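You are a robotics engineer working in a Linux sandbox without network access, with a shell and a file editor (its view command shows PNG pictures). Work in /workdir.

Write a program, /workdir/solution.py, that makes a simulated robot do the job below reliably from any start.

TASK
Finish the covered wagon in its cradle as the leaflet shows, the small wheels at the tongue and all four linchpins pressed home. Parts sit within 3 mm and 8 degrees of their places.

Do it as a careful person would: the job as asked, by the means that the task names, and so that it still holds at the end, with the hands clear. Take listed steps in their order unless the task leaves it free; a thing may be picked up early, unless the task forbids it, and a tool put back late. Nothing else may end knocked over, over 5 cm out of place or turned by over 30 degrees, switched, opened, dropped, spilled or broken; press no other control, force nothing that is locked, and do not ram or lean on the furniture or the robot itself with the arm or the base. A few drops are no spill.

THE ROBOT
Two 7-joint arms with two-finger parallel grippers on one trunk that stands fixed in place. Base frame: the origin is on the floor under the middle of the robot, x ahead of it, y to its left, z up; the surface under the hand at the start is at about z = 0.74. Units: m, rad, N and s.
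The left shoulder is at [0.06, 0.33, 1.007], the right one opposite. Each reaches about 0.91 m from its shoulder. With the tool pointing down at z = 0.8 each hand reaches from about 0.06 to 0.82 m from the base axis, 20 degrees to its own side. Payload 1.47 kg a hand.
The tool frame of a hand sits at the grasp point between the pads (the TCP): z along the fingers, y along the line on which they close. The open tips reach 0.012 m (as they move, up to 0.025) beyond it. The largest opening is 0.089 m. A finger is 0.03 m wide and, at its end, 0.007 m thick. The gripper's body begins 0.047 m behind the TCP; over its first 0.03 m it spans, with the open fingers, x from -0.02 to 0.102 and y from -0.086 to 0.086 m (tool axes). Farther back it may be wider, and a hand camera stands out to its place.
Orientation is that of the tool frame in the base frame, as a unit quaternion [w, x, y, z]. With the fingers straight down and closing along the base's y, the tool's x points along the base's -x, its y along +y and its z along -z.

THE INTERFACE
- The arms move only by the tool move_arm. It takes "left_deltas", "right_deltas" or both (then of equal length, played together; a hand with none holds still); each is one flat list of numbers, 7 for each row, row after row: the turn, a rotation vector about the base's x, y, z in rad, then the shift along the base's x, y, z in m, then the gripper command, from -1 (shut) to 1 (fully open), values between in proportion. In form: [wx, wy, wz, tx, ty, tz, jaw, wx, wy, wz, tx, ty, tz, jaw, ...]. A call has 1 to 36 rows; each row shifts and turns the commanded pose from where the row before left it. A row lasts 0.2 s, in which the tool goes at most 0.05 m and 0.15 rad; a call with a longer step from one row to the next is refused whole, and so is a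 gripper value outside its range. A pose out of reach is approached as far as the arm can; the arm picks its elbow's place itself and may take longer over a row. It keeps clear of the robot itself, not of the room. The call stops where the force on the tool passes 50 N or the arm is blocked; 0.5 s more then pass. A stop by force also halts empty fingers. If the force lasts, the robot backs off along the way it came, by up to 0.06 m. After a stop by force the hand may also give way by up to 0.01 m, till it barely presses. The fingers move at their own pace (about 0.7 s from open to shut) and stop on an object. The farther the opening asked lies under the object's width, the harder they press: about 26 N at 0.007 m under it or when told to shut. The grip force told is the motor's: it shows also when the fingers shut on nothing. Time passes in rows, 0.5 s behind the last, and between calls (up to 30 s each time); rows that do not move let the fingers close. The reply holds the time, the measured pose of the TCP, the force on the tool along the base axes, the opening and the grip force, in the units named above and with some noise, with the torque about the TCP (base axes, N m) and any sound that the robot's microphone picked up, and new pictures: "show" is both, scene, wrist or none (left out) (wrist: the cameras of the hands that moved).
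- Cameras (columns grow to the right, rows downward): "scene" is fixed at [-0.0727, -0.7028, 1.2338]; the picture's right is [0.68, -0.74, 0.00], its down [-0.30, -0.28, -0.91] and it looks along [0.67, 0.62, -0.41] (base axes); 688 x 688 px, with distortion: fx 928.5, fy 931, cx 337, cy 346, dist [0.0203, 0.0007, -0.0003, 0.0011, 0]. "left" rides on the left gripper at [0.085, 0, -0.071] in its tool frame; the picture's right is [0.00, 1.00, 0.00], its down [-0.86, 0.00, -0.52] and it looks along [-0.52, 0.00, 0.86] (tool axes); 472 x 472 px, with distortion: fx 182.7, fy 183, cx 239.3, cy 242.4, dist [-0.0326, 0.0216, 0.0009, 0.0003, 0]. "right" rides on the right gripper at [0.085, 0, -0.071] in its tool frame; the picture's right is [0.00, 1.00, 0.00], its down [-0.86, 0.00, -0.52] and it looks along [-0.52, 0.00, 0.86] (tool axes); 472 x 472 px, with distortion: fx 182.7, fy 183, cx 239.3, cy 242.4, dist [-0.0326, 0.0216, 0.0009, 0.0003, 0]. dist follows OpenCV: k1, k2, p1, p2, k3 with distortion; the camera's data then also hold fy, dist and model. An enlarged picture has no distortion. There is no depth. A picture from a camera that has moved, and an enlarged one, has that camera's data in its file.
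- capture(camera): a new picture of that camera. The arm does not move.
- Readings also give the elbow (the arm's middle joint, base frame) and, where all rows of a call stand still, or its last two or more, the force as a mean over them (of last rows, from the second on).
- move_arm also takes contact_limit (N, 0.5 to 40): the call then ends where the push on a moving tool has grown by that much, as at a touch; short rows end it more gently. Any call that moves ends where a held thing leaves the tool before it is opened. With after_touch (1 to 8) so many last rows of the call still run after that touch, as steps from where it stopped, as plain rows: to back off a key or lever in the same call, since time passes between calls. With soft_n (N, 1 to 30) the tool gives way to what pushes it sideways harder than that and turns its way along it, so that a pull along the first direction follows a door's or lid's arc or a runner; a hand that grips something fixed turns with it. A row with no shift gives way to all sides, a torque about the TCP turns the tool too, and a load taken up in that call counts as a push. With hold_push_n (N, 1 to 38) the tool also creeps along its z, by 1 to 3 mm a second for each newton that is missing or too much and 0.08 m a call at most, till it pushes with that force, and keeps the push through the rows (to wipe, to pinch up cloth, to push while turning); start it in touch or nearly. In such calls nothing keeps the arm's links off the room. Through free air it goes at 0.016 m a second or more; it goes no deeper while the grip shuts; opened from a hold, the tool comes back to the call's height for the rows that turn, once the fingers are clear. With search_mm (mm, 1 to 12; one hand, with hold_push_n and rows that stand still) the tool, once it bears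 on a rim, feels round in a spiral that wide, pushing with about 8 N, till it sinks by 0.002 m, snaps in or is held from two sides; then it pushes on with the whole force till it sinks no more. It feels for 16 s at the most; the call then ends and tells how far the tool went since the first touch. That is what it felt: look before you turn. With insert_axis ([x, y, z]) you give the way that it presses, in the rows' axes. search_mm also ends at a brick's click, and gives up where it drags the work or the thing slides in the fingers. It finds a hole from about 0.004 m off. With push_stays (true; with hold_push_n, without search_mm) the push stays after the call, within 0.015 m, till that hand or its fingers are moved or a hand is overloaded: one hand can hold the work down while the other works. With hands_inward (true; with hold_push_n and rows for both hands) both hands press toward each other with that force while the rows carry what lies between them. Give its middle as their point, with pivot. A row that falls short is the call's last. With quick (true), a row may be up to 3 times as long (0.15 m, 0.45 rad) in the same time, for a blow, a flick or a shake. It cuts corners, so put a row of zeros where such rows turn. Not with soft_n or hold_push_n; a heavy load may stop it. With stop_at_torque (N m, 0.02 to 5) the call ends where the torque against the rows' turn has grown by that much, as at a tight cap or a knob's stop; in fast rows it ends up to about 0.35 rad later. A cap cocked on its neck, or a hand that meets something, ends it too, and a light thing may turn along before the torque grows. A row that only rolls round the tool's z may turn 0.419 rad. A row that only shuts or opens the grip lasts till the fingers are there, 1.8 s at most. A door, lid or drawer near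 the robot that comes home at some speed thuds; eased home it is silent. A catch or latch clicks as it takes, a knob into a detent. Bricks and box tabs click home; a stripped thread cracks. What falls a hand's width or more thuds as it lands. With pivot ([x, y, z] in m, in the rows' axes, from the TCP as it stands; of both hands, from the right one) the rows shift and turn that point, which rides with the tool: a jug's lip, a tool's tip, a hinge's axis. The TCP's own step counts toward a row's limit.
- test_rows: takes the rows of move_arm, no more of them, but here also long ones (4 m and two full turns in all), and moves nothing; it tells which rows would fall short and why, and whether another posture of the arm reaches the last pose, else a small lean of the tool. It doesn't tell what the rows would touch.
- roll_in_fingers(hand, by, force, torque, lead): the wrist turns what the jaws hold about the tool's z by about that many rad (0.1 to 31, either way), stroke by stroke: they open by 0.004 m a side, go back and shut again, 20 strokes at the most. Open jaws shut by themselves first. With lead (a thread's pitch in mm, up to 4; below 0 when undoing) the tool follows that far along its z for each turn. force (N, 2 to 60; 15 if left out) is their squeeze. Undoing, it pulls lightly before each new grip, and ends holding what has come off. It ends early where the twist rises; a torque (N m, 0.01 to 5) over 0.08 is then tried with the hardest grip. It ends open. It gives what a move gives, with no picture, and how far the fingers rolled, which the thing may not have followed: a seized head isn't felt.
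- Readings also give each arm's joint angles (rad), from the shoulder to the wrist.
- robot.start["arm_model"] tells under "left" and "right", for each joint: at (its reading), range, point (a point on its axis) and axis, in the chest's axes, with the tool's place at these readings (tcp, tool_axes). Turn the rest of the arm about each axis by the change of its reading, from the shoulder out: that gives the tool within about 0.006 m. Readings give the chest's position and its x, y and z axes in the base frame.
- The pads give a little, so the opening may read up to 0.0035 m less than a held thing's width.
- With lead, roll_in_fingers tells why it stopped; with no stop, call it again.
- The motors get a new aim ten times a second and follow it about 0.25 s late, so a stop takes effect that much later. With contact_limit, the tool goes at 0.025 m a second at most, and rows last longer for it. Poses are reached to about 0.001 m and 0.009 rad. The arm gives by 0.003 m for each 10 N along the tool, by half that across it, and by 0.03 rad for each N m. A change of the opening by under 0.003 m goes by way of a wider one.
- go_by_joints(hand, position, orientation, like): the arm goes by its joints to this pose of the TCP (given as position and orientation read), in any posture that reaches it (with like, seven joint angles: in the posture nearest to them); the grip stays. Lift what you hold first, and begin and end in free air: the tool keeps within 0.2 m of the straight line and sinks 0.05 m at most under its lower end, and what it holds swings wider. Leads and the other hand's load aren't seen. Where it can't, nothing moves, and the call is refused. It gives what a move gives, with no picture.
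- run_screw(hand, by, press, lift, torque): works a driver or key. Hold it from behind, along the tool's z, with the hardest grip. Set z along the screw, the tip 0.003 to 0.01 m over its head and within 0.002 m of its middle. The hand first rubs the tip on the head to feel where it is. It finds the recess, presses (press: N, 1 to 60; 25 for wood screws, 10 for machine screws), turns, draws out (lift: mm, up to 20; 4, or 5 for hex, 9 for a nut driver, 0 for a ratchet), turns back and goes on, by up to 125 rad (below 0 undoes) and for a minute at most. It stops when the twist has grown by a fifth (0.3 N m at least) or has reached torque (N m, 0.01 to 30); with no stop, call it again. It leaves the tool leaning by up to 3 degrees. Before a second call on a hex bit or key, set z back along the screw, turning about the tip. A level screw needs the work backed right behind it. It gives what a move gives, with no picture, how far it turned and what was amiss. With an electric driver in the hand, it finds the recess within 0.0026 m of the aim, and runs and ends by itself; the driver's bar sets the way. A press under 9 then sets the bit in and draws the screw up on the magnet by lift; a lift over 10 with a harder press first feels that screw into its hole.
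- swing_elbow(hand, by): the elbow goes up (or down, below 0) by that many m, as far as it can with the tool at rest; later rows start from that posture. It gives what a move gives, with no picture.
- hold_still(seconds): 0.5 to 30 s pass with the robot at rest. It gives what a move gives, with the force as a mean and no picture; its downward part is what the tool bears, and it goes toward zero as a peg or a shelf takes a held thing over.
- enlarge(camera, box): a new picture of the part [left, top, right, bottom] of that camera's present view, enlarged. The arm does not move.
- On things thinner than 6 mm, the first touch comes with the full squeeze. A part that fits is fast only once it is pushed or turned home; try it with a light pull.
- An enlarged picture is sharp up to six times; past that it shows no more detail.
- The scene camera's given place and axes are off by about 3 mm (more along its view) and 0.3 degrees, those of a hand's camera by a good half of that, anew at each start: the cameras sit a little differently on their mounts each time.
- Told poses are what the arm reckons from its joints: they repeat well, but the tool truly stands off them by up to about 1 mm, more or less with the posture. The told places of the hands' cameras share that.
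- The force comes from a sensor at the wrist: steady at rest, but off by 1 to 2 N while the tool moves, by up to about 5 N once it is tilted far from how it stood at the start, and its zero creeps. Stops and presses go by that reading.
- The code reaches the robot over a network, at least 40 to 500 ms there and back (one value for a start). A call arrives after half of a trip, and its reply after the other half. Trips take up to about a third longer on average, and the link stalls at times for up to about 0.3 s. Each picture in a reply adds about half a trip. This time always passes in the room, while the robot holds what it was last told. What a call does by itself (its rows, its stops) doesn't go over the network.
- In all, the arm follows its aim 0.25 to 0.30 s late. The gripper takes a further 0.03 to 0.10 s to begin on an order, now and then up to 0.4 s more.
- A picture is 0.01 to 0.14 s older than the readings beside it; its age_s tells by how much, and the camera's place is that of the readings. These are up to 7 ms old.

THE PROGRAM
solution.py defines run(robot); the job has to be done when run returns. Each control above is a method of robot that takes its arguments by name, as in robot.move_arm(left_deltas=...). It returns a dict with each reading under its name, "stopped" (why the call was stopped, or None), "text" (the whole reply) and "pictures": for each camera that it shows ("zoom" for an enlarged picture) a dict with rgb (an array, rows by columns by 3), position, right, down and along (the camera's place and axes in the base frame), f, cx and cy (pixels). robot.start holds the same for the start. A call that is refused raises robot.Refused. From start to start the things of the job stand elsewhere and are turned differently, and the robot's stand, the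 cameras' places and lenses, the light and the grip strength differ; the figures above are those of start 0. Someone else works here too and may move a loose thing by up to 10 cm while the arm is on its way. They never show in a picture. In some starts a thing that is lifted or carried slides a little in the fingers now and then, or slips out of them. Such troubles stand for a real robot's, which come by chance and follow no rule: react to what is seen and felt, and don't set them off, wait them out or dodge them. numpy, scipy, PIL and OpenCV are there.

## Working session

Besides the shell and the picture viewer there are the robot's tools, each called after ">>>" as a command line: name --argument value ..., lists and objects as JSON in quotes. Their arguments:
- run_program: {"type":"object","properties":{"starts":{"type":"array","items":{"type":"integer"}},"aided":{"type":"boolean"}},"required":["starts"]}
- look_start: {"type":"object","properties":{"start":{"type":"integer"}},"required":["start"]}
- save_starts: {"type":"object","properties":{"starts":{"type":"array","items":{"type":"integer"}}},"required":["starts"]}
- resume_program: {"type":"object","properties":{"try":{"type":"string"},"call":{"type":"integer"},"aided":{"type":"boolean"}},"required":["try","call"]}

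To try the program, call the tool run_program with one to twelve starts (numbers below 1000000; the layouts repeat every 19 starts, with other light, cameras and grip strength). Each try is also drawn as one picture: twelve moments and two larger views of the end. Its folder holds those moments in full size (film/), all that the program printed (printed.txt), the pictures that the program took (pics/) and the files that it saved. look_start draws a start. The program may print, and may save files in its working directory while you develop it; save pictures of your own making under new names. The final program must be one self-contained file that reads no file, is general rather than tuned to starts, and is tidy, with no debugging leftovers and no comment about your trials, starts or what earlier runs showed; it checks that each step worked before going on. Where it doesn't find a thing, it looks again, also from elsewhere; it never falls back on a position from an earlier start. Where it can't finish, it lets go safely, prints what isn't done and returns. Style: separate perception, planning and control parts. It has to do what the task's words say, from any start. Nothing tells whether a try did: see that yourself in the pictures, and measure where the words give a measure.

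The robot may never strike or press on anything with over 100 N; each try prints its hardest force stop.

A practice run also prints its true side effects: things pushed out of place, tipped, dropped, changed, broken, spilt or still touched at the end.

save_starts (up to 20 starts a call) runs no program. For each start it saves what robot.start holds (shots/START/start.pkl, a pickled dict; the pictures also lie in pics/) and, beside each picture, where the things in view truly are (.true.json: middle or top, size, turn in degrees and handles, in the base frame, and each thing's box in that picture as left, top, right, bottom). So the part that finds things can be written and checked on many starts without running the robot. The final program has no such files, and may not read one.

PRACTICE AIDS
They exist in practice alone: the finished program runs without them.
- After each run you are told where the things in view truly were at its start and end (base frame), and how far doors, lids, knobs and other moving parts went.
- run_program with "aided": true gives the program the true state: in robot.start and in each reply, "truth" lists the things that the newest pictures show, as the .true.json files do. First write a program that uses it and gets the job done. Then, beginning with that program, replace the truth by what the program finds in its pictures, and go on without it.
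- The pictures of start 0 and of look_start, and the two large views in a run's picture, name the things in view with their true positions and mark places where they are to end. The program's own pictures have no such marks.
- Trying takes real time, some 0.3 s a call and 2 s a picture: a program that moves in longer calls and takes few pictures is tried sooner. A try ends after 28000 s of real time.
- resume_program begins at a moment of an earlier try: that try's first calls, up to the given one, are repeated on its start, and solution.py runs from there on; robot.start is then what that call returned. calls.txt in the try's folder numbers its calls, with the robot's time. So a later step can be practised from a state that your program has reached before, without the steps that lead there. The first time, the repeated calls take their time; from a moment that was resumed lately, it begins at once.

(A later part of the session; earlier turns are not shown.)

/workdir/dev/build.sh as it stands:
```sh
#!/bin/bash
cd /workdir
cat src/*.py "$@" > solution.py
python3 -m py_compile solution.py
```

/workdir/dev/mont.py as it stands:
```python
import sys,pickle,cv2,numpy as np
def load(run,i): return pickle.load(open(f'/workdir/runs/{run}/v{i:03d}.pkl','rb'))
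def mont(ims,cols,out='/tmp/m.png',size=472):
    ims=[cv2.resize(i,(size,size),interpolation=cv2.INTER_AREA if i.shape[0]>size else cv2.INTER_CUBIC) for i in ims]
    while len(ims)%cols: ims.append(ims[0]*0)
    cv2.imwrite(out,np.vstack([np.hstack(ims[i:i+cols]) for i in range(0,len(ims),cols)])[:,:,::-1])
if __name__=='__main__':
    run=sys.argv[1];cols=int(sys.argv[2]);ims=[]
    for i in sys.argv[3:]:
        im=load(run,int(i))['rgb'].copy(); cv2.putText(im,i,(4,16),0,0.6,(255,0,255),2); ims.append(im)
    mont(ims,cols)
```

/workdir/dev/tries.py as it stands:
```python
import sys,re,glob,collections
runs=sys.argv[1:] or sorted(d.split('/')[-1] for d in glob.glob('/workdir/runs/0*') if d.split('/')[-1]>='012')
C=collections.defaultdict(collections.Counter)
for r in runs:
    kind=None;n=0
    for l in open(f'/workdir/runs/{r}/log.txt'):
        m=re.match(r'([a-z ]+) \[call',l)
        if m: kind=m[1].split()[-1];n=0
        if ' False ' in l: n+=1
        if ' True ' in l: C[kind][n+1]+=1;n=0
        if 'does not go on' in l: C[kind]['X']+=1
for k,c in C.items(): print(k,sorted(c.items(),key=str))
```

```bash
cd /workdir/dev; cat t_plan.py; echo ------; cat t_again.py; echo -----; cat ro.py; echo ----; cat rec.py
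```

```text
from off import *
def setup(s):
    run=RUNS[s];C=cradle(run);start=pickle.load(open(run+'/truth.pkl','rb'))['start']
    b=Bench(C);t=[t for t in truth(run) if 'leaflet' in t['name']][0];L=shift([*t['centre'][:2],TABLE])@turn(EZ*(t['yaw']+90)*DEG)@shift([-0.0965,0,0])
    b.furniture=dict(boards(run)+[(LEAFLET,L)])
    for t in truth(run):
        if t['name'] in NAMES:
            k=NAMES[t['name']];P=tpose(t)
            if 'wheel' not in k.name and t['tilt']>45:
                P=k.resting(-EZ if t['tilt']>150 else {PIN:EY,HOOD:EX,SEAT:-EY}[k],np.array([*t['centre'][:2],0.749 if t['foot_top_z'][0]>0.745 else 0.74]),t['yaw']*DEG)
            b.loose.append(Part(k,k.levelled(P,0.1)))
    arms={n:Arm(start,n) for n in('right','left')};links={}
    for n,sd in(('right',-1),('left',1)):
        P=looking((0.32,0.33*sd,1.32),np.pi)[None];links[n]=arms[n].skeleton(arms[n].solve(P,arms[n].seeds(P,0))[0][0])
    return b,arms,links
def planner(b,arms,links,part,tight=False):
    r=Relief(b.cradle,b.things([part]));return Planner(b,r,{n:Space(arms[n],r,links['left' if n=='right' else 'right'],[]) for n in arms},tight)
def desc(T): 
    return f"lean{angle(-T[:3,2],EZ)/DEG*np.sign(T[2,0]+1e-9):.0f} cant{np.arcsin(T[2,1])/DEG:.0f} cam{np.arctan2(T[1,0],T[0,0])/DEG:.0f}"
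def go(s,verbose=False,odd=None):
    b,arms,links=setup(s);o=f'{s}:'
    if odd: odd(b)
    for place in PLACES:
        t0=time.time();m=cheapest([planner(b,arms,links,p).direct(p,place) for p in b.loose if p.kind is place.kind]);tag=''
        if m is None or m.cost>8:
            ps=[p for p in b.loose if p.kind is place.kind];d=cheapest([planner(b,arms,links,p).detour(p,place) for p in ps]);old=m
            m=cheapest([m,d]);tag=('D' if m is d else f'(d{d.cost:.0f})' if d else '(-)')+(f'[{old.cost:.0f}]' if old and m is d else '')
            if m is None: o+=' NONE';b.loose.remove(ps[0]);continue
        if verbose:
            c,T=planner(b,arms,links,m.part).onto(m.grasp,place,m.short)[m.hand]
            k=place.kind;cc=apply(m.grasp.held[0],[g for g in k.grips if g[1]==m.grasp.widths[0]][0][2].mean(0))
            print(place.name,m.hand,tag,round(m.cost,1),m.short,'side,depth',(np.array([cc[0],fingertip(m.grasp.widths[0])-cc[2]])*1000).round(1),'pick',desc(m.pick),'place',desc(T[0]),round(c[0],1),f'{time.time()-t0:.1f}s')
        o+=f' {tag}{m.hand[0]}{m.cost:.0f}';b.loose.remove(m.part)
        if len(place.shorts)>1 or m.short:
            q=planner(b,arms,links,None).push(place,place.shorts[-1]);o+=('s' if m.short and place.kind is PIN else '')+('!' if q is None else f'+{q.cost/2:.0f}')
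            if verbose and q: print('   push',q.hand,desc(q.pick),(q.pick[:3,3]-(b.wagon@place.pose)[:3,3])*1000)
        b.mounted[place]=place.pose
    return o
if __name__=='__main__':
    if len(sys.argv)>1: go(int(sys.argv[1]),True)
    else:
        from multiprocessing import Pool
        for o in Pool(2).imap(go,list(RUNS)): print(o,flush=True)
------
from ro import *
def job(run):
    o=[];n=0
    for c in cases(run):
        if c['f']=='again' and c['out'] is not None:
            b=B(c['bench']);p=b.loose[c['part']];kind=p.kind;n+=1
            vs=[V(run,n) for n in c['views']];ground=Relief(b.cradle,b.things(loose=False))
            r=find_again(p,b,ground,vs)
            if r is None: o.append(f"{run} {c['views']} {kind.name} None")
            elif distance(kind.centre(r),kind.centre(c['out']))>0.0005 or kind.twist(r,c['out'])>1.5*DEG: o.append(f"{run} {c['views']} {kind.name} {d6(r,c['out'],kind.shape.middle)} tw{kind.twist(r,c['out'])/DEG:.0f}")
        if c['f']=='held':
            b=B(c['bench']);kind=KINDS[c['kind']];r=find_held(b,kind,c['held'],V(run,c['views'][0])).pose
            if distance(kind.centre(r),kind.centre(c['out']))>0.0004 or kind.twist(r,c['out'])>1.5*DEG: o.append(f"{run} held {c['views']} {kind.name} {d6(r,c['out'],kind.shape.middle)} tw{kind.twist(r,c['out'])/DEG:.0f}")
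    return o+[f'{run} {n}']
if __name__=='__main__':
    from multiprocessing import Pool
    runs=sys.argv[1:] or sorted(d.split('/')[-1] for d in glob.glob('/workdir/runs/0*') if d.split('/')[-1]>='016')
    for o in Pool(2).imap(job,runs):
        for l in o: print(l,flush=True)
-----
"""helpers on recorded runs (rec.py)"""
import sys,pickle,cv2,numpy as np,glob
src=''.join(open(f).read() for f in sorted(glob.glob('/workdir/src/*.py')))
exec(compile(src,'sol','exec'))
from mont import mont
np.set_printoptions(precision=2, suppress=True, linewidth=200)
def rawv(run,n): return pickle.load(open(f'/workdir/runs/{run}/v{n:03d}.pkl','rb'))
def V(run,n):
    r=rawv(run,n)
    if 'mount' not in r:
        k=0 if (r['offset'][0,3]<0 or n==0) else 2
        c=rawv(run,k); r['mount']=inverse(c['tool'])@camera_pose(c['picture'])@rawv(run,k+1)['offset']
    v=View(r['picture'],r['tool'],r['mount'],r['opening'],r['white']); v.raw=r['picture']['rgb']; v.number=n; return v
def cases(run): return pickle.load(open(f'/workdir/runs/{run}/cases.pkl','rb'))
def B(s):
    b=Bench(s['wagon']); b.furniture={[LEAFLET,BOARDS[-1],BOARDS[1]][i]:p for i,p in s['furniture']}
    b.loose=[Part(KINDS[i],p) for i,p in s['loose']]; b.mounted={PLACES[i]:p for i,p in s['mounted'].items()}; return b
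def over(v,items,size=None,gain=1.0,screens=()):
    im=np.clip(v.raw.astype(float)*gain,0,255).astype(np.uint8).copy(); k=1
    if size: k=size/len(im); im=cv2.resize(im,(size,size),interpolation=cv2.INTER_CUBIC)
    for shape,pose,col in items:
        e=Edges(shape,pose,v,screens,0)
        for p in e.pixels: cv2.circle(im,tuple(np.round(((p+0.5)*k-0.5)*16).astype(int)),14,col,-1,cv2.LINE_AA,4)
    cv2.putText(im,str(v.number),(4,22),0,0.8,(255,0,255),2)
    return im
def d6(a,b,c=np.zeros(3),R=np.eye(3)):
    return str(R.T @ (apply(a, c) - apply(b, c)) * 1000) + str(R.T @ rotation_between(b, a) / DEG)
----


# ---- development only: records every view and logs the steps ----
import pickle, time, inspect, traceback, builtins
np.set_printoptions(precision=1, suppress=True, linewidth=200, floatmode='fixed')
_log = open('log.txt', 'w', buffering=1); _t0 = time.time(); _G = dict(n=0, calls=0, truth={})
def log(*a): builtins.print(*a, file=_log)
def print(*a): builtins.print(*a); log('!!', *a)
def _d6(a, b, c=np.zeros(3), R=np.eye(3)):
    return str(R.T @ (apply(a, c) - apply(b, c)) * 1000) + str(R.T @ rotation_between(b, a) / DEG)
def _desc(T): return f"lean{angle(-T[:3,2],EZ)/DEG*np.sign(T[2,0]+1e-9):.0f} cant{np.arcsin(T[2,1])/DEG:.0f} cam{np.arctan2(T[1,0],T[0,0])/DEG:.0f}"
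_view_init = View.__init__
def _recording(self, picture, tool, mount, opening, white):
    self.number = _G['n']; _G['n'] += 1
    pickle.dump(dict(picture=picture, mount=mount, tool=tool, opening=opening, white=white, by=[f.function for f in inspect.stack(0)[2:6]]), open(f"v{self.number:03d}.pkl", "wb"))
    _view_init(self, picture, tool, mount, opening, white)
View.__init__ = _recording
def _state(b):
    return dict(wagon=b.wagon, furniture=[([LEAFLET, BOARDS[-1], BOARDS[1]].index(s), p) for s, p in b.furniture.items()], loose=[(KINDS.index(p.kind), p.pose) for p in b.loose], mounted={PLACES.index(k): v for k, v in b.mounted.items()})
def _wrap(name, after, owner=None):
    f = getattr(owner, name) if owner else globals()[name]
    def g(*a, **k):
        r = f(*a, **k); after(r, *a, **k); return r
    setattr(owner, name, g) if owner else globals().__setitem__(name, g)
_cases = []
def _case(**k): _cases.append(k); pickle.dump(_cases, open('cases.pkl', 'wb'))
def _ns(views): return [v.number for v in views]
def _rel(p): return (p - _G['bench'].cradle[:3, 3]) * 1000
def a(r, bench, ground, views):
    _case(f='parts', bench=_state(bench), views=_ns(views), out=[(KINDS.index(p.kind), p.pose) for p in r])
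    log('PARTS', _ns(views)[0], _ns(views)[-1], *[f"{p.kind.name[:2]}{_rel(p.centre).round().astype(int)}t{angle(p.pose[:3,2],EZ)/DEG:.0f}" for p in r])
_wrap('find_parts', a)
def a(r, self, spot, *known): _G['merit'] = r[1]
_wrap('examine', a, PartSearch)
def a(r, part, bench, ground, views):
    _case(f='again', bench=_state(bench), part=bench.loose.index(part), views=_ns(views), out=r)
    log('  again', _ns(views), f"m{_G['merit']:.2f}", None if r is None else _d6(r, part.pose, part.kind.shape.middle) + f' low{(part.kind.lowest(r)-TABLE)*1e3:.1f} tw{part.kind.twist(r,part.pose)/DEG:.0f}')
_wrap('find_again', a)
def a(r, bench, views):
    _case(f='body', bench=_state(bench), views=_ns(views), screens=[([k.shape for k in KINDS].index(s), p) for v in views for s, p in v.load], out=r.pose)
    log('  body', _ns(views), f's{r.support:.2f} L{r.length*1e3:.0f}', _d6(r.pose, _G['C'], 0.06 * EZ), f"#{_G['calls']}")
_wrap('find_body', a)
def a(r, bench, kind, held, view):
    T = view.gripper[1]; _case(f='held', bench=_state(bench), kind=KINDS.index(kind), held=held, views=[view.number], out=r.pose)
    log('  held', view.number, f's{r.support:.2f} L{r.length*1e3:.0f}', _d6(r.pose, T @ held, kind.shape.middle, T[:3, :3]))
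_wrap('find_held', a)
def a(r, kind, pose, views, screens): _G['paint'] = r
_wrap('paint_share', a)
def a(r, bench, place, views):
    _case(f='mounted', bench=_state(bench), place=PLACES.index(place), views=_ns(views), out=r and r.pose)
    if r: log('  mounted', place.name, _ns(views)[0], f"s{r.support:.2f} p{_G['paint']:.2f} L{r.length*1e3:.0f}", _d6(r.pose, bench.wagon @ place.pose, place.kind.shape.middle))
    elif place in bench.mounted: log('  MISSING', place.name, _ns(views), _G.get('paint'))
_wrap('find_mounted', a)
def a(r, view): log('calib', view.number, f's{r[1]:.2f}', _d6(inverse(view.camera) @ view.gripper[1] @ r[0], np.eye(4)))
_wrap('camera_mount', a)
def a(r, self, hands, bench): _G['bench'] = bench; _G['C'] = bench.cradle; log('cradle', bench.cradle[:3, 3] * 1000)
_wrap('__init__', a, Pilot)
def a(m, self, place):
    log(f"{place.name} [call {_G['calls']}, {time.time()-_t0:.0f}s] {m.hand.name} c{m.cost:.1f} short{m.short*1e3:.0f} {'PERCH ' if m.perch is not None else ''}{_desc(m.pick)} held", apply(m.grasp.held[0], m.part.kind.shape.middle) * 1000, 'at', _rel(m.part.centre))
_wrap('choose', a, Assembler)
_follow = Hand.follow
def follow(self, *poses, **k):
    try: _follow(self, *poses, **k)
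    finally:
        f = inspect.currentframe().f_back
        if f.f_code.co_name in ('feed', 'push_home') and 'left' in f.f_locals and 'step' not in k:
            L = f.f_locals; F = self.force - L['zero']; p = -F @ L['way']
            _log.write(f" {(L['goal']-self.pose)[:3,3]@L['way']*1e3:.1f}:{p:.1f}/{np.linalg.norm(F+p*L['way']):.1f}" + (f"a{np.linalg.norm(L['astray'])*1e3:.1f}" if L.get('depth', 1) < 0.002 else '') + ('SNAP' if self.snapped else ''))
        elif self.snapped: log('  snap in', f.f_code.co_name)
Hand.follow = follow
def a(r, self, hand, place, goal, way, short): log('', r, _desc(goal), 'off', (hand.pose - goal)[:3, 3] * 1000)
_wrap('feed', a, Assembler)
_run = run
def run(robot):
    class Counting:
        def __getattr__(s, n):
            v = getattr(robot, n)
            if n in ('start', 'Refused'): return v
            def g(**k):
                _G['calls'] += 1; t = time.time()
                try: r = v(**k)
                except robot.Refused as e:
                    log('  REFUSED', _G['calls'], n, str(e)[:150], np.round(k.get('like', 0), 2).tolist(), np.round(_G.get('j', {}).get(k.get('hand'), 0), 2).tolist()); raise
                if 'left_joint angles' in r: _G['j'] = {h: r[h + '_joint angles'] for h in ('left', 'right')}
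                T = _G.setdefault('T', {}).setdefault(n, [0, 0, 0]); T[0] += 1; T[1] += time.time() - t
                if 'time_s' in r: T[2] += r['time_s'] - _G.get('sim', 0); _G['sim'] = r['time_s']
                
                if r.get('stopped'): log('  STOP', _G['calls'], n, r['stopped'])
                for line in r['text'].split('\n'):
                    if 'heard' in line and 'snap' not in line: log('  ', _G['calls'], line)
                return r
            return g
    try: _run(Counting())
    except BaseException: log(traceback.format_exc()); builtins.print(traceback.format_exc()[-400:])
    log('END', _G['calls'], round(time.time() - _t0), 'cpu', round(time.process_time()), 'MB', __import__('resource').getrusage(0).ru_maxrss // 1024, {k: np.round(v).tolist() for k, v in _G['T'].items()})
```

```bash
cd /workdir/dev; export OMP_NUM_THREADS=1 OPENBLAS_NUM_THREADS=1; time python3 t_plan.py 2>&1 | tail -30; head -20 off.py
```

```text
0: r0+3 r0+3 r3+0 r3+0 r0+3 l1+3 r3+0 (d15)l10+0 r0+2 r1+2 r0! r1+2
1: r0+3 r0+3 r3+0 r3+0 r0+3 r0+3 l3+0 r5+0 r0+2 r1+2 l1! r0+2
3: r0+3 r0+3 r3+0 r3+0 r1+3 r0+3 r3+0 l3+0 r0+2 l1+2 r0! Dr10+3
4: r0+3 r0+3 r3+0 r3+0 r0+3 r0+3 r3+0 r4+0 r0+2 r0+2 r5! r2+3
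5: r0+3 r0+3 r3+0 r3+0 r1+3 r0+3 r3+0 r3+0 r1+2 l1+2 r0! r0+2
6: r0+3 r0+3 r3+0 r3+0 r0+3 l1+3 l3+0 Dl16+0 r0+2 l1+2 l1! r0+2
7: r0+3 r2+4 r3+0 r4+0 l1+3 l4+8 r3+0 (d20)r9s+1 r1+2 D[8]l8+3 l1! r1+2
8: r0+3 r1+3 r3+0 r3+0 l1+3 l2+4 l3+0 l6+0 r1+2 l3+2 r0! r1+2
9: r0+3 r0+3 r3+0 r3+0 r1+3 r0+3 r3+0 r3+0 r0+2 r0+2 l1! r0+3
10: r0+3 r0+3 r3+0 r3+0 r1+3 l1+3 l3+0 (d15)l11+0 r0+2 l1+2 l1! r0+2
11: r0+3 r0+3 r3+0 r3+0 r0+3 r0+3 l3+0 Dr18+0 r0+2 r1+2 r0! r0+3
12: r0+3 r0+3 r3+0 r3+0 r0+3 l1+3 l3+0 r4+0 r0+2 Dl13+2 l1! r0+2
13: r0+3 r0+3 r3+0 r3+0 r0+3 r0+3 r4+0 Dr23+0 r0+2 r1+2 l1! r0+2
16: r0+3 r0+3 r3+0 r3+0 r0+3 r0+3 r3+0 l4+0 r0+2 r0+2 r0! r0+2
17: r0+3 r0+3 r3+0 l3+0 r0+3 l1+3 r3+0 r4+0 r0+2 r1+2 r0! r0+2
import glob,pickle,time,sys,os
for f in sorted(glob.glob('/workdir/src/*.py')): exec(compile(open(f).read(),f,'exec'))
from mont import mont
np.set_printoptions(precision=2,suppress=True,linewidth=190)
RUNS={int(d.split('start')[1]):d for d in glob.glob('/workdir/runs/00[89]_start*')};RUNS=dict(sorted(RUNS.items()))
def raw(run,i): return pickle.load(open(f'{run}/v{i:03d}.pkl','rb'))
def allraw(run): return [pickle.load(open(f,'rb')) for f in sorted(glob.glob(run+'/v*.pkl'))]
def truth(run): return pickle.load(open(run+'/truth.pkl','rb'))['truth']
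def cradle(run):
    b=[t for t in truth(run) if t['name']=='wagon body'][0]['centre'];return shift([b[0]+0.011,b[1],TABLE])
def split(run):
    R=allraw(run);n=len(R)
    return dict(right=dict(look=R[0:2],fing=R[n-14:n-11],tiles=R[4:n-14]+R[n-11:n-9]),left=dict(look=R[2:4],fing=R[n-5:n-2],tiles=R[n-9:n-5]+R[n-2:]))
def draw(view,items,screens=(),gamma=0.7):
    im=(255*(view.rgb/255.)**gamma).astype('u1')
    for sh,T in items:
        e=Edges(sh,T,view,screens,0.001)
        m=e.matches(np.zeros(6),0.0002)[0]
        for p,k in zip(e.pixels,m): cv2.circle(im,(int(p[0]*16),int(p[1]*16)),10,(0,255,0) if k>0.3 else(255,0,255),-1,cv2.LINE_AA,4)
    return im
real	3m59.773s
user	7m21.999s
sys	0m18.514s
```

```bash
cd /workdir/dev; export OMP_NUM_THREADS=1 OPENBLAS_NUM_THREADS=1; mkdir -p /tmp/old && cp t_plan.py mont.py /tmp/old/ && sed "s#/workdir/src/#/tmp/src_020/#" off.py > /tmp/old/off.py && cd /tmp/old && time python3 t_plan.py 2>&1 | tail -30
```

```text
0: r0+3 r0+3 r3+0 r3+0 r0+3 l1+3 r3+0 (d15)l10+0 r0+2 r1+2 r0! r1+2
1: r0+3 r0+3 r3+0 r3+0 r0+3 r0+3 l3+0 r5+0 r0+2 r1+2 l1! r0+2
3: r0+3 r0+3 r3+0 r3+0 r1+3 r0+3 r3+0 l3+0 r0+2 l1+2 r0! Dr10+3
4: r0+3 r0+3 r3+0 r3+0 r0+3 r0+3 r3+0 r4+0 r0+2 r0+2 r5! r2+3
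5: r0+3 r0+3 r3+0 r3+0 r1+3 r0+3 r3+0 r3+0 r1+2 l1+2 r0! r0+2
6: r0+3 r0+3 r3+0 r3+0 r0+3 l1+3 l3+0 Dl16+0 r0+2 l1+2 l1! r0+2
7: r0+3 r2+4 r3+0 r4+0 l1+3 l4+8 r3+0 (d20)r9s+1 r1+2 D[8]l8+3 l1! r1+2
8: r0+3 r1+3 r3+0 r3+0 l1+3 l2+4 l3+0 l6+0 r1+2 l3+2 r0! r1+2
9: r0+3 r0+3 r3+0 r3+0 r1+3 r0+3 r3+0 r3+0 r0+2 r0+2 l1! r0+3
10: r0+3 r0+3 r3+0 r3+0 r1+3 l1+3 l3+0 (d15)l11+0 r0+2 l1+2 l1! r0+2
11: r0+3 r0+3 r3+0 r3+0 r0+3 r0+3 l3+0 Dr18+0 r0+2 r1+2 r0! r0+3
12: r0+3 r0+3 r3+0 r3+0 r0+3 l1+3 l3+0 r4+0 r0+2 Dl13+2 l1! r0+2
13: r0+3 r0+3 r3+0 r3+0 r0+3 r0+3 r4+0 Dr23+0 r0+2 r1+2 l1! r0+2
16: r0+3 r0+3 r3+0 r3+0 r0+3 r0+3 r3+0 l4+0 r0+2 r0+2 r0! r0+2
17: r0+3 r0+3 r3+0 l3+0 r0+3 l1+3 r3+0 r4+0 r0+2 r1+2 r0! r0+2
real	3m34.268s
user	6m34.442s
sys	0m14.334s
```

```bash
cd /workdir/dev; export OMP_NUM_THREADS=1 OPENBLAS_NUM_THREADS=1; ls ../runs | tail -22; time python3 t_again.py $(ls ../runs | grep ^020) 2>&1 | tail -70
```

```text
017_start16
017_start2
018_start14
018_start15
018_start18
018_start2
019_start100
019_start101
019_start102
019_start103
019_start104
019_start105
019_start106
019_start107
019_start108
019_start109
020_start100
020_start102
020_start104
020_start105
020_start106
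021_start0
020_start100 held [123] seat [ 0.49 -0.13  0.23][ 1.17  1.2  -1.29] tw2
020_start100 14
020_start102 held [124] seat [-0.35  0.02  0.29][-0.16 -0.76 -0.3 ] tw1
020_start102 18
020_start104 held [114] seat [ 1.05 -0.24  1.48][ 0.1   0.99 -0.11] tw1
020_start104 held [116] seat [ 0.16  0.05 -0.23][-0.33  2.13  0.15] tw2
020_start104 12
020_start105 held [151] seat [-0.26 -0.01  0.04][-0.1  -1.7  -0.25] tw2
020_start105 held [153] seat [-0.38 -0.08  0.17][-0.12 -1.88 -0.37] tw2
020_start105 13
020_start106 held [96] seat [ 0.61 -0.07  0.5 ][-0.28  0.36  0.34] tw1
020_start106 held [98] seat [ 0.61 -0.11  0.46][ 0.62  0.24 -0.73] tw1
020_start106 12
real	1m16.907s
user	2m22.795s
sys	0m0.515s
```

```bash
cd /workdir; dev/build.sh dev/rec.py; df -h /workdir | tail -1; du -sh runs; free -m
```

```text
/dev/vda        252G  7.1G   75G   9% /
5.6G	runs
               total        used        free      shared  buff/cache   available
Mem:            3984         358        3358          13         506        3626
Swap:              0           0           0
```

>>> run_program --starts '[104,102,110,111,112]'

```text
start 104: the program ran to its end; ended at 1029 s after 684 calls; force stops 0; side effects: none; picture: runs/022_start104/film.png
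truly, at the start (base frame, m): small wagon wheel middle [0.382, 0.14, 0.772], turned 2.0 degrees; large wagon wheel middle [0.472, 0.14, 0.777], turned 179.0 degrees; water barrel middle [0.285, 0.001, 0.754], turned 60.0 degrees; wagon seat middle [0.583, 0.33, 0.758], turned 141.0 degrees; small wagon wheel middle [0.393, -0.263, 0.772], turned 7.0 degrees; large wagon wheel middle [0.483, -0.258, 0.777], turned -178.0 degrees; water barrel middle [0.255, -0.059, 0.754], turned 130.0 degrees; wagon hood middle [0.523, -0.383, 0.779], turned 83.0 degrees; linchpin middle [0.351, 0.179, 0.762], turned -121.0 degrees; linchpin middle [0.509, 0.223, 0.762], turned 138.0 degrees; linchpin middle [0.388, -0.351, 0.762], turned -77.0 degrees; linchpin middle [0.541, -0.294, 0.753], turned 135.0 degrees; wagon body middle [0.439, -0.035, 0.803], turned -90.0 degrees; wagon cradle middle [0.45, -0.035, 0.781], turned -90.0 degrees; seat and wheel board middle [0.43, 0.21, 0.753], turned -90.0 degrees; hood and wheel board middle [0.444, -0.33, 0.753], turned -87.0 degrees
truly, at the end (base frame, m): small wagon wheel middle [0.4, -0.075, 0.784], turned -1.0 degrees; large wagon wheel middle [0.496, 0.004, 0.789], turned -179.0 degrees; water barrel middle [0.532, -0.05, 0.822], turned -146.0 degrees; wagon seat middle [0.387, -0.035, 0.826], turned -90.0 degrees; small wagon wheel middle [0.401, 0.005, 0.784], turned 180.0 degrees; large wagon wheel middle [0.495, -0.075, 0.789], turned 180.0 degrees; water barrel middle [0.532, -0.022, 0.822], turned 161.0 degrees; wagon hood middle [0.457, -0.035, 0.851], turned 90.0 degrees; linchpin middle [0.4, -0.089, 0.79], turned 137.0 degrees; linchpin middle [0.401, 0.018, 0.79], turned -169.0 degrees; linchpin middle [0.496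, 0.018, 0.795], turned 132.0 degrees; linchpin middle [0.495, -0.089, 0.795], turned 104.0 degrees
seat: the seat slipped out of the fingers

start 102: the program ran to its end; ended at 1021 s after 608 calls; force stops 0; side effects: none; picture: runs/022_start102/film.png
truly, at the start (base frame, m): small wagon wheel middle [0.632, 0.09, 0.772], turned 2.0 degrees; large wagon wheel middle [0.722, 0.09, 0.777], turned 179.0 degrees; water barrel middle [0.809, 0.152, 0.754], turned -85.0 degrees; wagon seat middle [0.521, 0.243, 0.758], turned -173.0 degrees; small wagon wheel middle [0.635, -0.235, 0.772], turned -2.0 degrees; large wagon wheel middle [0.725, -0.236, 0.777], turned 180.0 degrees; water barrel middle [0.535, -0.065, 0.754], turned 96.0 degrees; wagon hood middle [0.521, -0.231, 0.77], turned -33.0 degrees; linchpin middle [0.552, 0.148, 0.753], turned 12.0 degrees; linchpin middle [0.708, 0.148, 0.765], turned -90.0 degrees; linchpin middle [0.61, -0.4, 0.762], turned 151.0 degrees; linchpin middle [0.731, -0.383, 0.762], turned -179.0 degrees; wagon body middle [0.689, -0.085, 0.803], turned -90.0 degrees; wagon cradle middle [0.7, -0.085, 0.781], turned -90.0 degrees; hood and wheel board middle [0.682, -0.305, 0.753], turned -91.0 degrees; seat and wheel board middle [0.68, 0.16, 0.753], turned -90.0 degrees
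truly, at the end (base frame, m): small wagon wheel middle [0.65, -0.045, 0.784], turned 0.0 degrees; large wagon wheel middle [0.745, -0.046, 0.789], turned -180.0 degrees; water barrel middle [0.782, -0.072, 0.822], turned 153.0 degrees; wagon seat middle [0.637, -0.086, 0.826], turned -90.0 degrees; small wagon wheel middle [0.65, -0.125, 0.784], turned 0.0 degrees; large wagon wheel middle [0.745, -0.125, 0.789], turned -180.0 degrees; water barrel middle [0.782, -0.099, 0.822], turned 173.0 degrees; wagon hood middle [0.706, -0.085, 0.851], turned 90.0 degrees; linchpin middle [0.65, -0.032, 0.79], turned 77.0 degrees; linchpin middle [0.745, -0.032, 0.795], turned -31.0 degrees; linchpin middle [0.65, -0.139, 0.79], turned -57.0 degrees; linchpin middle [0.745, -0.139, 0.795], turned -31.0 degrees

start 110: the program ran to its end; ended at 776 s after 584 calls; force stops 0; side effects: none; picture: runs/022_start110/film.png
truly, at the start (base frame, m): small wagon wheel middle [0.539, 0.147, 0.772], turned 3.0 degrees; large wagon wheel middle [0.629, 0.15, 0.777], turned -179.0 degrees; water barrel middle [0.561, 0.289, 0.763], turned -168.0 degrees; wagon seat middle [0.492, 0.187, 0.767], turned -163.0 degrees; small wagon wheel middle [0.54, -0.204, 0.772], turned 0.0 degrees; large wagon wheel middle [0.63, -0.201, 0.777], turned -178.0 degrees; water barrel middle [0.413, -0.097, 0.754], turned 140.0 degrees; wagon hood middle [0.436, -0.306, 0.77], turned 80.0 degrees; linchpin middle [0.578, 0.24, 0.762], turned 8.0 degrees; linchpin middle [0.705, 0.161, 0.753], turned -89.0 degrees; linchpin middle [0.497, -0.223, 0.762], turned 103.0 degrees; linchpin middle [0.64, -0.281, 0.762], turned -38.0 degrees; seat and wheel board middle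 [0.584, 0.218, 0.753], turned -88.0 degrees; wagon body middle [0.589, -0.035, 0.803], turned -90.0 degrees; wagon cradle middle [0.6, -0.035, 0.781], turned -90.0 degrees; hood and wheel board middle [0.59, -0.272, 0.753], turned -88.0 degrees
truly, at the end (base frame, m): small wagon wheel middle [0.55, -0.075, 0.784], turned 180.0 degrees; large wagon wheel middle [0.646, 0.003, 0.789], turned 0.0 degrees; water barrel middle [0.682, -0.021, 0.822], turned 11.0 degrees; wagon seat middle [0.537, -0.035, 0.826], turned -90.0 degrees; small wagon wheel middle [0.55, 0.004, 0.784], turned 180.0 degrees; large wagon wheel middle [0.645, -0.075, 0.789], turned 0.0 degrees; water barrel middle [0.683, -0.05, 0.822], turned 108.0 degrees; wagon hood middle [0.607, -0.035, 0.851], turned 90.0 degrees; linchpin middle [0.551, 0.019, 0.79], turned 82.0 degrees; linchpin middle [0.646, 0.018, 0.795], turned -88.0 degrees; linchpin middle [0.55, -0.088, 0.79], turned 103.0 degrees; linchpin middle [0.645, -0.089, 0.795], turned -83.0 degrees

start 111: the program ran to its end; ended at 997 s after 626 calls; force stops 0; side effects: none; picture: runs/022_start111/film.png
truly, at the start (base frame, m): small wagon wheel middle [0.432, 0.09, 0.772], turned 2.0 degrees; large wagon wheel middle [0.522, 0.09, 0.777], turned 179.0 degrees; water barrel middle [0.555, 0.022, 0.754], turned -138.0 degrees; wagon seat middle [0.554, 0.154, 0.767], turned -70.0 degrees; small wagon wheel middle [0.432, -0.26, 0.772], turned 1.0 degrees; large wagon wheel middle [0.522, -0.26, 0.777], turned 180.0 degrees; water barrel middle [0.331, -0.1, 0.754], turned -170.0 degrees; wagon hood middle [0.562, -0.464, 0.774], turned 67.0 degrees; linchpin middle [0.403, 0.171, 0.762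], turned 71.0 degrees; linchpin middle [0.506, 0.219, 0.762], turned -91.0 degrees; linchpin middle [0.366, -0.295, 0.753], turned 7.0 degrees; linchpin middle [0.532, -0.34, 0.762], turned 61.0 degrees; wagon body middle [0.489, -0.085, 0.803], turned -90.0 degrees; wagon cradle middle [0.5, -0.085, 0.781], turned -90.0 degrees; hood and wheel board middle [0.48, -0.33, 0.753], turned -90.0 degrees; seat and wheel board middle [0.48, 0.16, 0.753], turned -90.0 degrees
truly, at the end (base frame, m): small wagon wheel middle [0.45, -0.125, 0.784], turned 0.0 degrees; large wagon wheel middle [0.545, -0.125, 0.789], turned 180.0 degrees; water barrel middle [0.582, -0.1, 0.822], turned 150.0 degrees; wagon seat middle [0.437, -0.085, 0.826], turned -90.0 degrees; small wagon wheel middle [0.451, -0.046, 0.784], turned 0.0 degrees; large wagon wheel middle [0.545, -0.046, 0.789], turned 180.0 degrees; water barrel middle [0.583, -0.072, 0.822], turned -124.0 degrees; wagon hood middle [0.507, -0.086, 0.851], turned 90.0 degrees; linchpin middle [0.45, -0.139, 0.79], turned 146.0 degrees; linchpin middle [0.451, -0.032, 0.79], turned 133.0 degrees; linchpin middle [0.546, -0.032, 0.795], turned -129.0 degrees; linchpin middle [0.545, -0.139, 0.795], turned 31.0 degrees
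truly, parts that move: mitre lock knob turns from 0 (shut) to 120 (open) degrees: -0 at the start, -0 to -0 on the way, -0 at the end; mitre gauge head turns from 0 (shut) to 60 (open) degrees: -0 at the start, -0 to -0 on the way, -0 at the end
hood: the hood is not where it was seen

start 112: the program ran to its end; ended at 971 s after 663 calls; force stops 0; side effects: none; picture: runs/022_start112/film.png
truly, at the start (base frame, m): small wagon wheel middle [0.432, 0.19, 0.772], turned 2.0 degrees; large wagon wheel middle [0.522, 0.19, 0.777], turned 179.0 degrees; water barrel middle [0.544, 0.128, 0.754], turned -6.0 degrees; wagon seat middle [0.325, 0.145, 0.758], turned 25.0 degrees; small wagon wheel middle [0.437, -0.137, 0.772], turned 6.0 degrees; large wagon wheel middle [0.527, -0.135, 0.777], turned -180.0 degrees; water barrel middle [0.372, -0.219, 0.754], turned 105.0 degrees; wagon hood middle [0.598, -0.292, 0.777], turned 83.0 degrees; linchpin middle [0.481, 0.219, 0.762], turned -124.0 degrees; linchpin middle [0.607, 0.222, 0.753], turned -49.0 degrees; linchpin middle [0.391, -0.272, 0.753], turned 10.0 degrees; linchpin middle [0.515, -0.193, 0.765], turned -89.0 degrees; wagon body middle [0.489, 0.015, 0.803], turned -90.0 degrees; seat and wheel board middle [0.48, 0.26, 0.753], turned -90.0 degrees; wagon cradle middle [0.5, 0.015, 0.781], turned -90.0 degrees; hood and wheel board middle [0.487, -0.206, 0.753], turned -89.0 degrees
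truly, at the end (base frame, m): small wagon wheel middle [0.45, -0.026, 0.784], turned -180.0 degrees; large wagon wheel middle [0.545, -0.025, 0.789], turned 0.0 degrees; water barrel middle [0.582, 0.0, 0.822], turned -4.0 degrees; wagon seat middle [0.437, 0.015, 0.826], turned -89.0 degrees; small wagon wheel middle [0.45, 0.054, 0.784], turned 0.0 degrees; large wagon wheel middle [0.545, 0.053, 0.789], turned 0.0 degrees; water barrel middle [0.582, 0.029, 0.822], turned -76.0 degrees; wagon hood middle [0.506, 0.015, 0.851], turned 90.0 degrees; linchpin middle [0.45, -0.039, 0.79], turned 56.0 degrees; linchpin middle [0.45, 0.068, 0.79], turned 101.0 degrees; linchpin middle [0.545, -0.039, 0.795], turned 39.0 degrees; linchpin middle [0.545, 0.068, 0.796], turned 61.0 degrees
right barrel: the fingers did not close on the barrel
```

```bash
cd /workdir/dev; cat lg.sh; ./lg.sh 022_start104 022_start102 022_start110 022_start111 022_start112 2>&1 | cut -c1-220 | head -120; python3 tries.py 022_start104 022_start102 022_start110 022_start111 022_start112
```

```text
#!/bin/bash
# unusual lines of a run's log
for r in "$@"; do echo "== $r"; python3 - "$r" <<'P'
import sys,re
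L=open(f'/workdir/runs/{sys.argv[1]}/log.txt').read().split('\n')
for l in L:
    show=any(k in l for k in ('!!','REFUSED','STOP','MISSING','False','PERCH','Traceback','Error','heard','END','DROP','None'))
    m=re.search(r'\] \w+ c([\d.]+)',l)
    if m and float(m[1])>5: show=True
    m=re.match(r'  held \d+ s([\d.]+) L\d+ \[([^\]]*)\]',l)
    if m and (float(m[1])<0.22 or max(abs(float(x)) for x in m[2].split())>1.6): show=True
    m=re.match(r'  again .* m([\d.]+) \[([^\]]*)\]',l)
    if m and (float(m[1])<0.5 or max(abs(float(x)) for x in m[2].split())>4): show=True
    m=re.match(r'  body .* s([\d.]+)',l)
    if m and float(m[1])<0.35: show=True
    m=re.match(r'  mounted .* s([\d.]+) p([\d.]+)',l)
    if m and (float(m[1])<0.27 or float(m[2])<0.35): show=True
    if l.startswith('calib') and float(l.split()[2][1:])<0.7: show=True
    if show: print(l[:150 if 'False' in l or 'END' in l else 190])
print('snaps',sum('SNAP' in l for l in L))
P
done
== 022_start104
  again [96, 97] m0.48 [-0.1 -0.3  0.0][0.0 0.0 3.1] low0.0 tw3
  STOP 555 go_by_joints stopped (left hand): the held thing left the tool; the commanded pose is now the measured one
!! seat: the seat slipped out of the fingers
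seat [call 599, 1796s] right c5.8 short0 lean56 cant0 cam70 held [-13.2   0.0  21.7] at [106.6 224.4  12.4]
  REFUSED 613 go_by_joints it found no way there; nothing moved [0.91, -0.29, 0.0, 2.56, -0.7, 0.66, -1.71] [0.02, -0.33, -0.01, 1.26, -0.0, 2.21, 0.0]
  held 134 s0.75 L339 [-0.4  0.1  1.9][-0.2  4.0 -0.1]
END 684 2083 cpu 186 MB 586 {'go_by_joints': [75.0, 458.0, 358.0], 'move_arm': [458.0, 1204.0, 671.0], 'enlarge': [150.0, 213.0, 0.0]}
snaps 4
== 022_start102
right rear linchpin [call 383, 1254s] right c9.4 short7 lean30 cant0 cam30 held [-15.9   0.0  27.1] at [  8.7 233.1  25.5]
right rear linchpin [call 389, 1276s] right c13.9 short7 lean30 cant0 cam30 held [-17.4   0.0  28.6] at [  8.2 233.1  22.2]
right barrel [call 464, 1550s] left c7.8 short0 PERCH lean22 cant0 cam-15 held [-1.5  0.0 19.6] at [108.6 236.3  14.0]
  held 99 s0.53 L393 [ 4.3 -0.1 14.5][  0.4 -12.5  -0.4]
END 608 2060 cpu 124 MB 615 {'go_by_joints': [45.0, 305.0, 238.0], 'move_arm': [448.0, 1388.0, 783.0], 'enlarge': [115.0, 219.0, 0.0]}
snaps 4
== 022_start110
  held 22 s0.59 L512 [-0.1  0.1 -3.1][0.0 0.2 0.1]
  held 30 s0.52 L625 [ 0.5  0.0 -4.8][ 0.1  0.3 -0.1]
  held 52 s0.56 L511 [ 0.3  0.0 -6.0][-0.2  0.1 -0.1]
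END 584 1577 cpu 111 MB 532 {'go_by_joints': [52.0, 294.0, 223.0], 'move_arm': [420.0, 1007.0, 553.0], 'enlarge': [112.0, 154.0, 0.0]}
snaps 4
== 022_start111
  again [101, 102] m0.09 None
!! hood: the hood is not where it was seen
END 626 2005 cpu 128 MB 530 {'go_by_joints': [68.0, 384.0, 294.0], 'move_arm': [424.0, 1239.0, 703.0], 'enlarge': [134.0, 228.0, 0.0]}
snaps 4
== 022_start112
 20.1:-0.1/0.1a0.7 18.7:0.2/0.1a0.4 18.4:-0.3/0.2a1.0 18.8:-0.2/0.2a0.9 17.8:0.2/0.3a0.9 17.0:1.9/0.9a0.3 16.8:4.3/1.4a0.4 16.8:4.0/1.3a0.3 16.8:4.2/0
  again [84, 85] m0.48 [0.8 0.2 0.0][ 0.0  0.0 -0.6] low0.0 tw1
!! right barrel: the fingers did not close on the barrel
END 663 1987 cpu 136 MB 530 {'go_by_joints': [69.0, 385.0, 297.0], 'move_arm': [456.0, 1229.0, 674.0], 'enlarge': [138.0, 214.0, 0.0]}
snaps 4
wheel [(1, 19), (2, 1)]
linchpin [(1, 20)]
barrel [(1, 10)]
seat [(1, 5)]
hood [(1, 5)]
```

```bash
cd /workdir/runs; grep -n -B8 -A14 "did not close" 022_start112/log.txt | cut -c1-230; echo ....; grep -n -B6 -A8 "not where it was" 022_start111/log.txt | cut -c1-230; echo ....; grep -n -B8 -A24 "slipped out" 022_start104/log.txt | cut -c1-230
```

```text
97-  body [87] s0.51 L464 [ 0.3 -0.9 -1.3][-0.2  0.1  0.2] #469
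98-  held 88 s0.52 L234 [-0.1  0.1  0.7][ 0.1  0.1 -0.1]
99-  body [87, 89] s0.45 L931 [ 0.3 -0.5 -0.8][ 0.3  0.1 -0.1] #472
100- 9.9:0.2/0.4a0.4 10.0:0.3/0.4a0.8 8.8:0.2/0.5a0.5 7.7:0.0/0.4a0.3 6.7:0.3/0.7a0.3 5.4:0.3/0.2a0.3 4.4:0.4/0.3 2.5:0.3/0.3 0.4:0.4/0.1 0.6:0.3/0.8 0.0:1.0/0.6 True lean-0 cant-0 cam-15 off [0.4 0.3 0.0]
101-  body [90] s0.58 L610 [ 0.2 -0.5 -1.0][-0.2  0.1  0.1] #489
102-  mounted left barrel 90 s0.41 p0.52 L236 [ 0.3 -0.5  0.0][-0.3  0.2 -0.0]
103-right barrel [call 489, 1451s] left c0.4 short0 lean0 cant-0 cam180 held [ 0.0  0.0 19.9] at [-127.7 -233.5   14.0]
104-  again [91, 92] m0.58 [-0.1  0.9  0.0][-0.0 -0.0  0.2] low0.0 tw0
105:!! right barrel: the fingers did not close on the barrel
106-  body [93, 94, 95, 96] s0.48 L6086 [ 0.1 -0.2 -1.3][ 0.1  0.1 -0.0] #515
107-  mounted left front wheel 93 s0.42 p0.64 L864 [-0.1 -2.8 -0.5][-0.4 -0.0  0.1]
108-  mounted left rear wheel 93 s0.48 p0.72 L1007 [-0.1 -2.1 -0.8][-0.2 -0.3 -0.1]
109-  mounted left front linchpin 93 s0.47 p0.90 L130 [ 0.0 -0.0 -0.2][-0.3  0.3  0.1]
110-  mounted left rear linchpin 93 s0.56 p0.96 L120 [ 0.0  0.2 -0.6][-0.3 -0.0  0.0]
111-  mounted right front wheel 93 s0.40 p0.59 L872 [ 0.4  2.0 -0.4][0.5 0.1 0.3]
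112-  mounted right rear wheel 93 s0.45 p0.68 L1016 [ 0.4  0.8 -0.6][0.6 0.4 0.1]
113-  mounted right front linchpin 93 s0.46 p0.92 L123 [ 0.1 -0.1 -0.6][ 0.6  0.6 -0.0]
114-  mounted right rear linchpin 93 s0.48 p0.90 L131 [ 0.3 -0.0  0.7][ 0.5  0.8 -0.0]
115-  mounted left barrel 93 s0.42 p0.81 L997 [ 0.4 -0.1 -0.1][ 0.8  0.5 -0.1]
116-PARTS 97 112 se[-175  130   18]t0 ba[-139 -148   14]t0 ho[  98 -308   37]t10
117-right barrel [call 547, 1597s] right c0.4 short0 lean7 cant-0 cam-89 held [-0.5  0.0 15.9] at [-138.7 -147.8   14.0]
118-  again [113, 114] m0.74 [0.1 0.3 0.0][ 0.0 -0.0  0.5] low0.0 tw1
119-  held 115 s0.40 L235 [-0.2  0.1 -0.3][0.2 0.3 0.0]
....
112-  body [97, 99] s0.56 L1231 [ 0.9 -1.5 -0.5][-0.1  0.0  0.0] #514
113- 10.0:0.2/0.3a0.3 8.8:0.1/0.1a0.1 7.7:0.1/0.5a0.0 5.6:0.2/0.4a0.1 4.4:-0.1/0.2 3.5:-0.2/0.3 1.4:0.1/0.5 0.4:0.1/0.6 0.1:1.7/0.6 True lean7 cant-1 cam-1 off [0.0 0.3 0.1]
114-  body [100] s0.63 L714 [ 1.0 -1.5 -0.4][-0.1 -0.0 -0.0] #529
115-  mounted seat 100 s0.54 p0.77 L377 [-0.4  0.0 -1.3][-0.1 -0.0 -0.2]
116-hood [call 529, 1672s] right c1.9 short0 lean-16 cant-16 cam-23 held [0.0 0.0 3.9] at [  62.7 -378.0   34.7]
117-  again [101, 102] m0.09 None
118:!! hood: the hood is not where it was seen
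119-  body [103, 104, 105, 106] s0.47 L5483 [ 1.3 -1.5  0.4][ 0.0  0.0 -0.1] #545
120-  mounted left front wheel 103 s0.45 p0.67 L768 [-0.0 -2.0 -0.4][-0.3 -0.2 -0.1]
121-  mounted left rear wheel 103 s0.46 p0.73 L1013 [-0.3 -1.7 -0.6][-0.0  0.0 -0.7]
122-  mounted left front linchpin 103 s0.47 p0.91 L122 [-0.1  0.1 -0.0][-0.1  0.3 -0.0]
123-  mounted left rear linchpin 103 s0.46 p0.90 L122 [-0.0  0.3 -0.5][-0.6 -0.4  0.1]
124-  mounted right front wheel 103 s0.41 p0.68 L754 [ 0.7  1.1 -0.9][0.1 0.3 0.1]
125-  mounted right rear wheel 103 s0.50 p0.71 L1005 [ 0.5  1.3 -0.9][ 0.2  0.1 -0.1]
126-  mounted right front linchpin 103 s0.51 p0.91 L108 [ 0.3 -0.3 -1.5][0.8 0.6 0.0]
....
103-  held 107 s0.47 L237 [-0.1 -0.0 -0.0][-0.1  0.0  0.0]
104-  body [106, 108] s0.51 L1324 [-0.6 -1.0 -1.4][-0.0 -0.3  0.7] #524
105- 9.9:0.3/0.4a0.4 8.7:0.2/0.1a0.6 8.3:0.3/0.2a0.9 7.4:-0.0/0.4a0.5 6.1:0.5/0.5a0.9 4.9:0.6/0.1a0.6 3.9:0.2/0.2 1.8:0.6/0.2 -0.2:1.7/0.1 True lean-8 cant0 cam91 off [ 0.2 -0.6 -0.2]
106-  body [109] s0.59 L705 [ 0.3 -0.3 -1.2][ 0.3 -0.4  0.5] #539
107-  mounted right barrel 109 s0.39 p0.52 L234 [-0.1  0.3  0.3][ 0.0  0.4 -0.1]
108-seat [call 539, 1624s] left c0.6 short0 lean0 cant-0 cam-129 held [-0.3  0.0 16.1] at [132.2 365.7  18.0]
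109-  again [110, 111] m0.77 [0.1 0.2 0.0][ 0.0 -0.0 -0.8] low0.0 tw1
110-  STOP 555 go_by_joints stopped (left hand): the held thing left the tool; the commanded pose is now the measured one
111:!! seat: the seat slipped out of the fingers
112-  body [112, 113, 114, 115] s0.54 L5911 [-0.3  0.5  0.6][ 0.1 -0.1 -0.1] #566
113-  mounted left front wheel 112 s0.46 p0.63 L870 [ 0.4 -2.0 -0.1][-0.2  0.1 -0.3]
114-  mounted left rear wheel 112 s0.49 p0.74 L1012 [ 0.2 -1.2 -0.6][-0.2  0.3  0.0]
115-  mounted left front linchpin 112 s0.49 p0.95 L122 [ 0.3  0.1 -0.3][0.1 0.2 0.1]
116-  mounted left rear linchpin 112 s0.50 p0.95 L127 [ 0.2  0.0 -0.2][ 0.2 -0.4 -0.1]
117-  mounted right front wheel 112 s0.38 p0.57 L854 [ 0.0  1.9 -0.5][0.5 0.3 0.3]
118-  mounted right rear wheel 112 s0.42 p0.65 L1012 [-0.2  1.1 -0.8][ 0.4 -1.0  1.1]
119-  mounted right front linchpin 112 s0.51 p0.94 L119 [-0.1 -0.1 -0.8][ 0.4  0.2 -0.1]
120-  mounted right rear linchpin 112 s0.64 p0.91 L109 [ 0.0 -0.3 -1.3][0.1 0.3 0.1]
121-  mounted left barrel 112 s0.43 p0.75 L935 [-0.6 -0.4 -0.0][-0.7  0.5  0.0]
122-  mounted right barrel 112 s0.45 p0.74 L920 [-0.2 -0.2 -0.2][-0.6  0.6 -0.3]
123-PARTS 116 131 ho[  72 -347   39]t0 se[107 224  12]t86
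124-seat [call 599, 1796s] right c5.8 short0 lean56 cant0 cam70 held [-13.2   0.0  21.7] at [106.6 224.4  12.4]
125-  again [132, 133] m0.82 [0.7 0.4 0.0][ 0.0  0.0 -0.0] low0.0 tw0
126-  REFUSED 613 go_by_joints it found no way there; nothing moved [0.91, -0.29, 0.0, 2.56, -0.7, 0.66, -1.71] [0.02, -0.33, -0.01, 1.26, -0.0, 2.21, 0.0]
127-  held 134 s0.75 L339 [-0.4  0.1  1.9][-0.2  4.0 -0.1]
128-  body [135] s0.48 L962 [-0.3 -0.0 -0.8][-0.2  0.1  0.1] #619
129-  held 136 s0.56 L339 [ 0.0 -0.0  0.0][-0.1  0.1 -0.0]
130-  body [135, 137] s0.41 L1659 [-0.2  0.0 -0.9][-0.1  0.2  0.0] #622
131- 10.0:0.3/0.4a0.3 9.0:0.2/0.4a0.1 7.7:0.2/0.3a0.4 6.6:0.1/0.8a0.3 5.2:0.1/0.1a0.7 4.2:0.3/0.4 2.2:0.1/0.2 0.9:0.2/0.4 0.2:1.6/0.8 True lean-34 cant-0 cam180 off [0.3 0.7 0.2]
132-  body [138] s0.50 L660 [-0.5  0.2 -0.8][-0.2  0.0  0.0] #637
133-  mounted seat 138 s0.56 p0.89 L388 [ 0.2  0.3 -0.2][0.0 1.9 0.1]
134-hood [call 637, 1922s] right c0.3 short0 lean0 cant-0 cam-6 held [0.0 0.0 3.9] at [  72.5 -347.0   39.0]
135-  again [139, 140] m0.86 [-0.0 -0.8  0.0][-0.0 -0.0  0.0] low9.0 tw0
```

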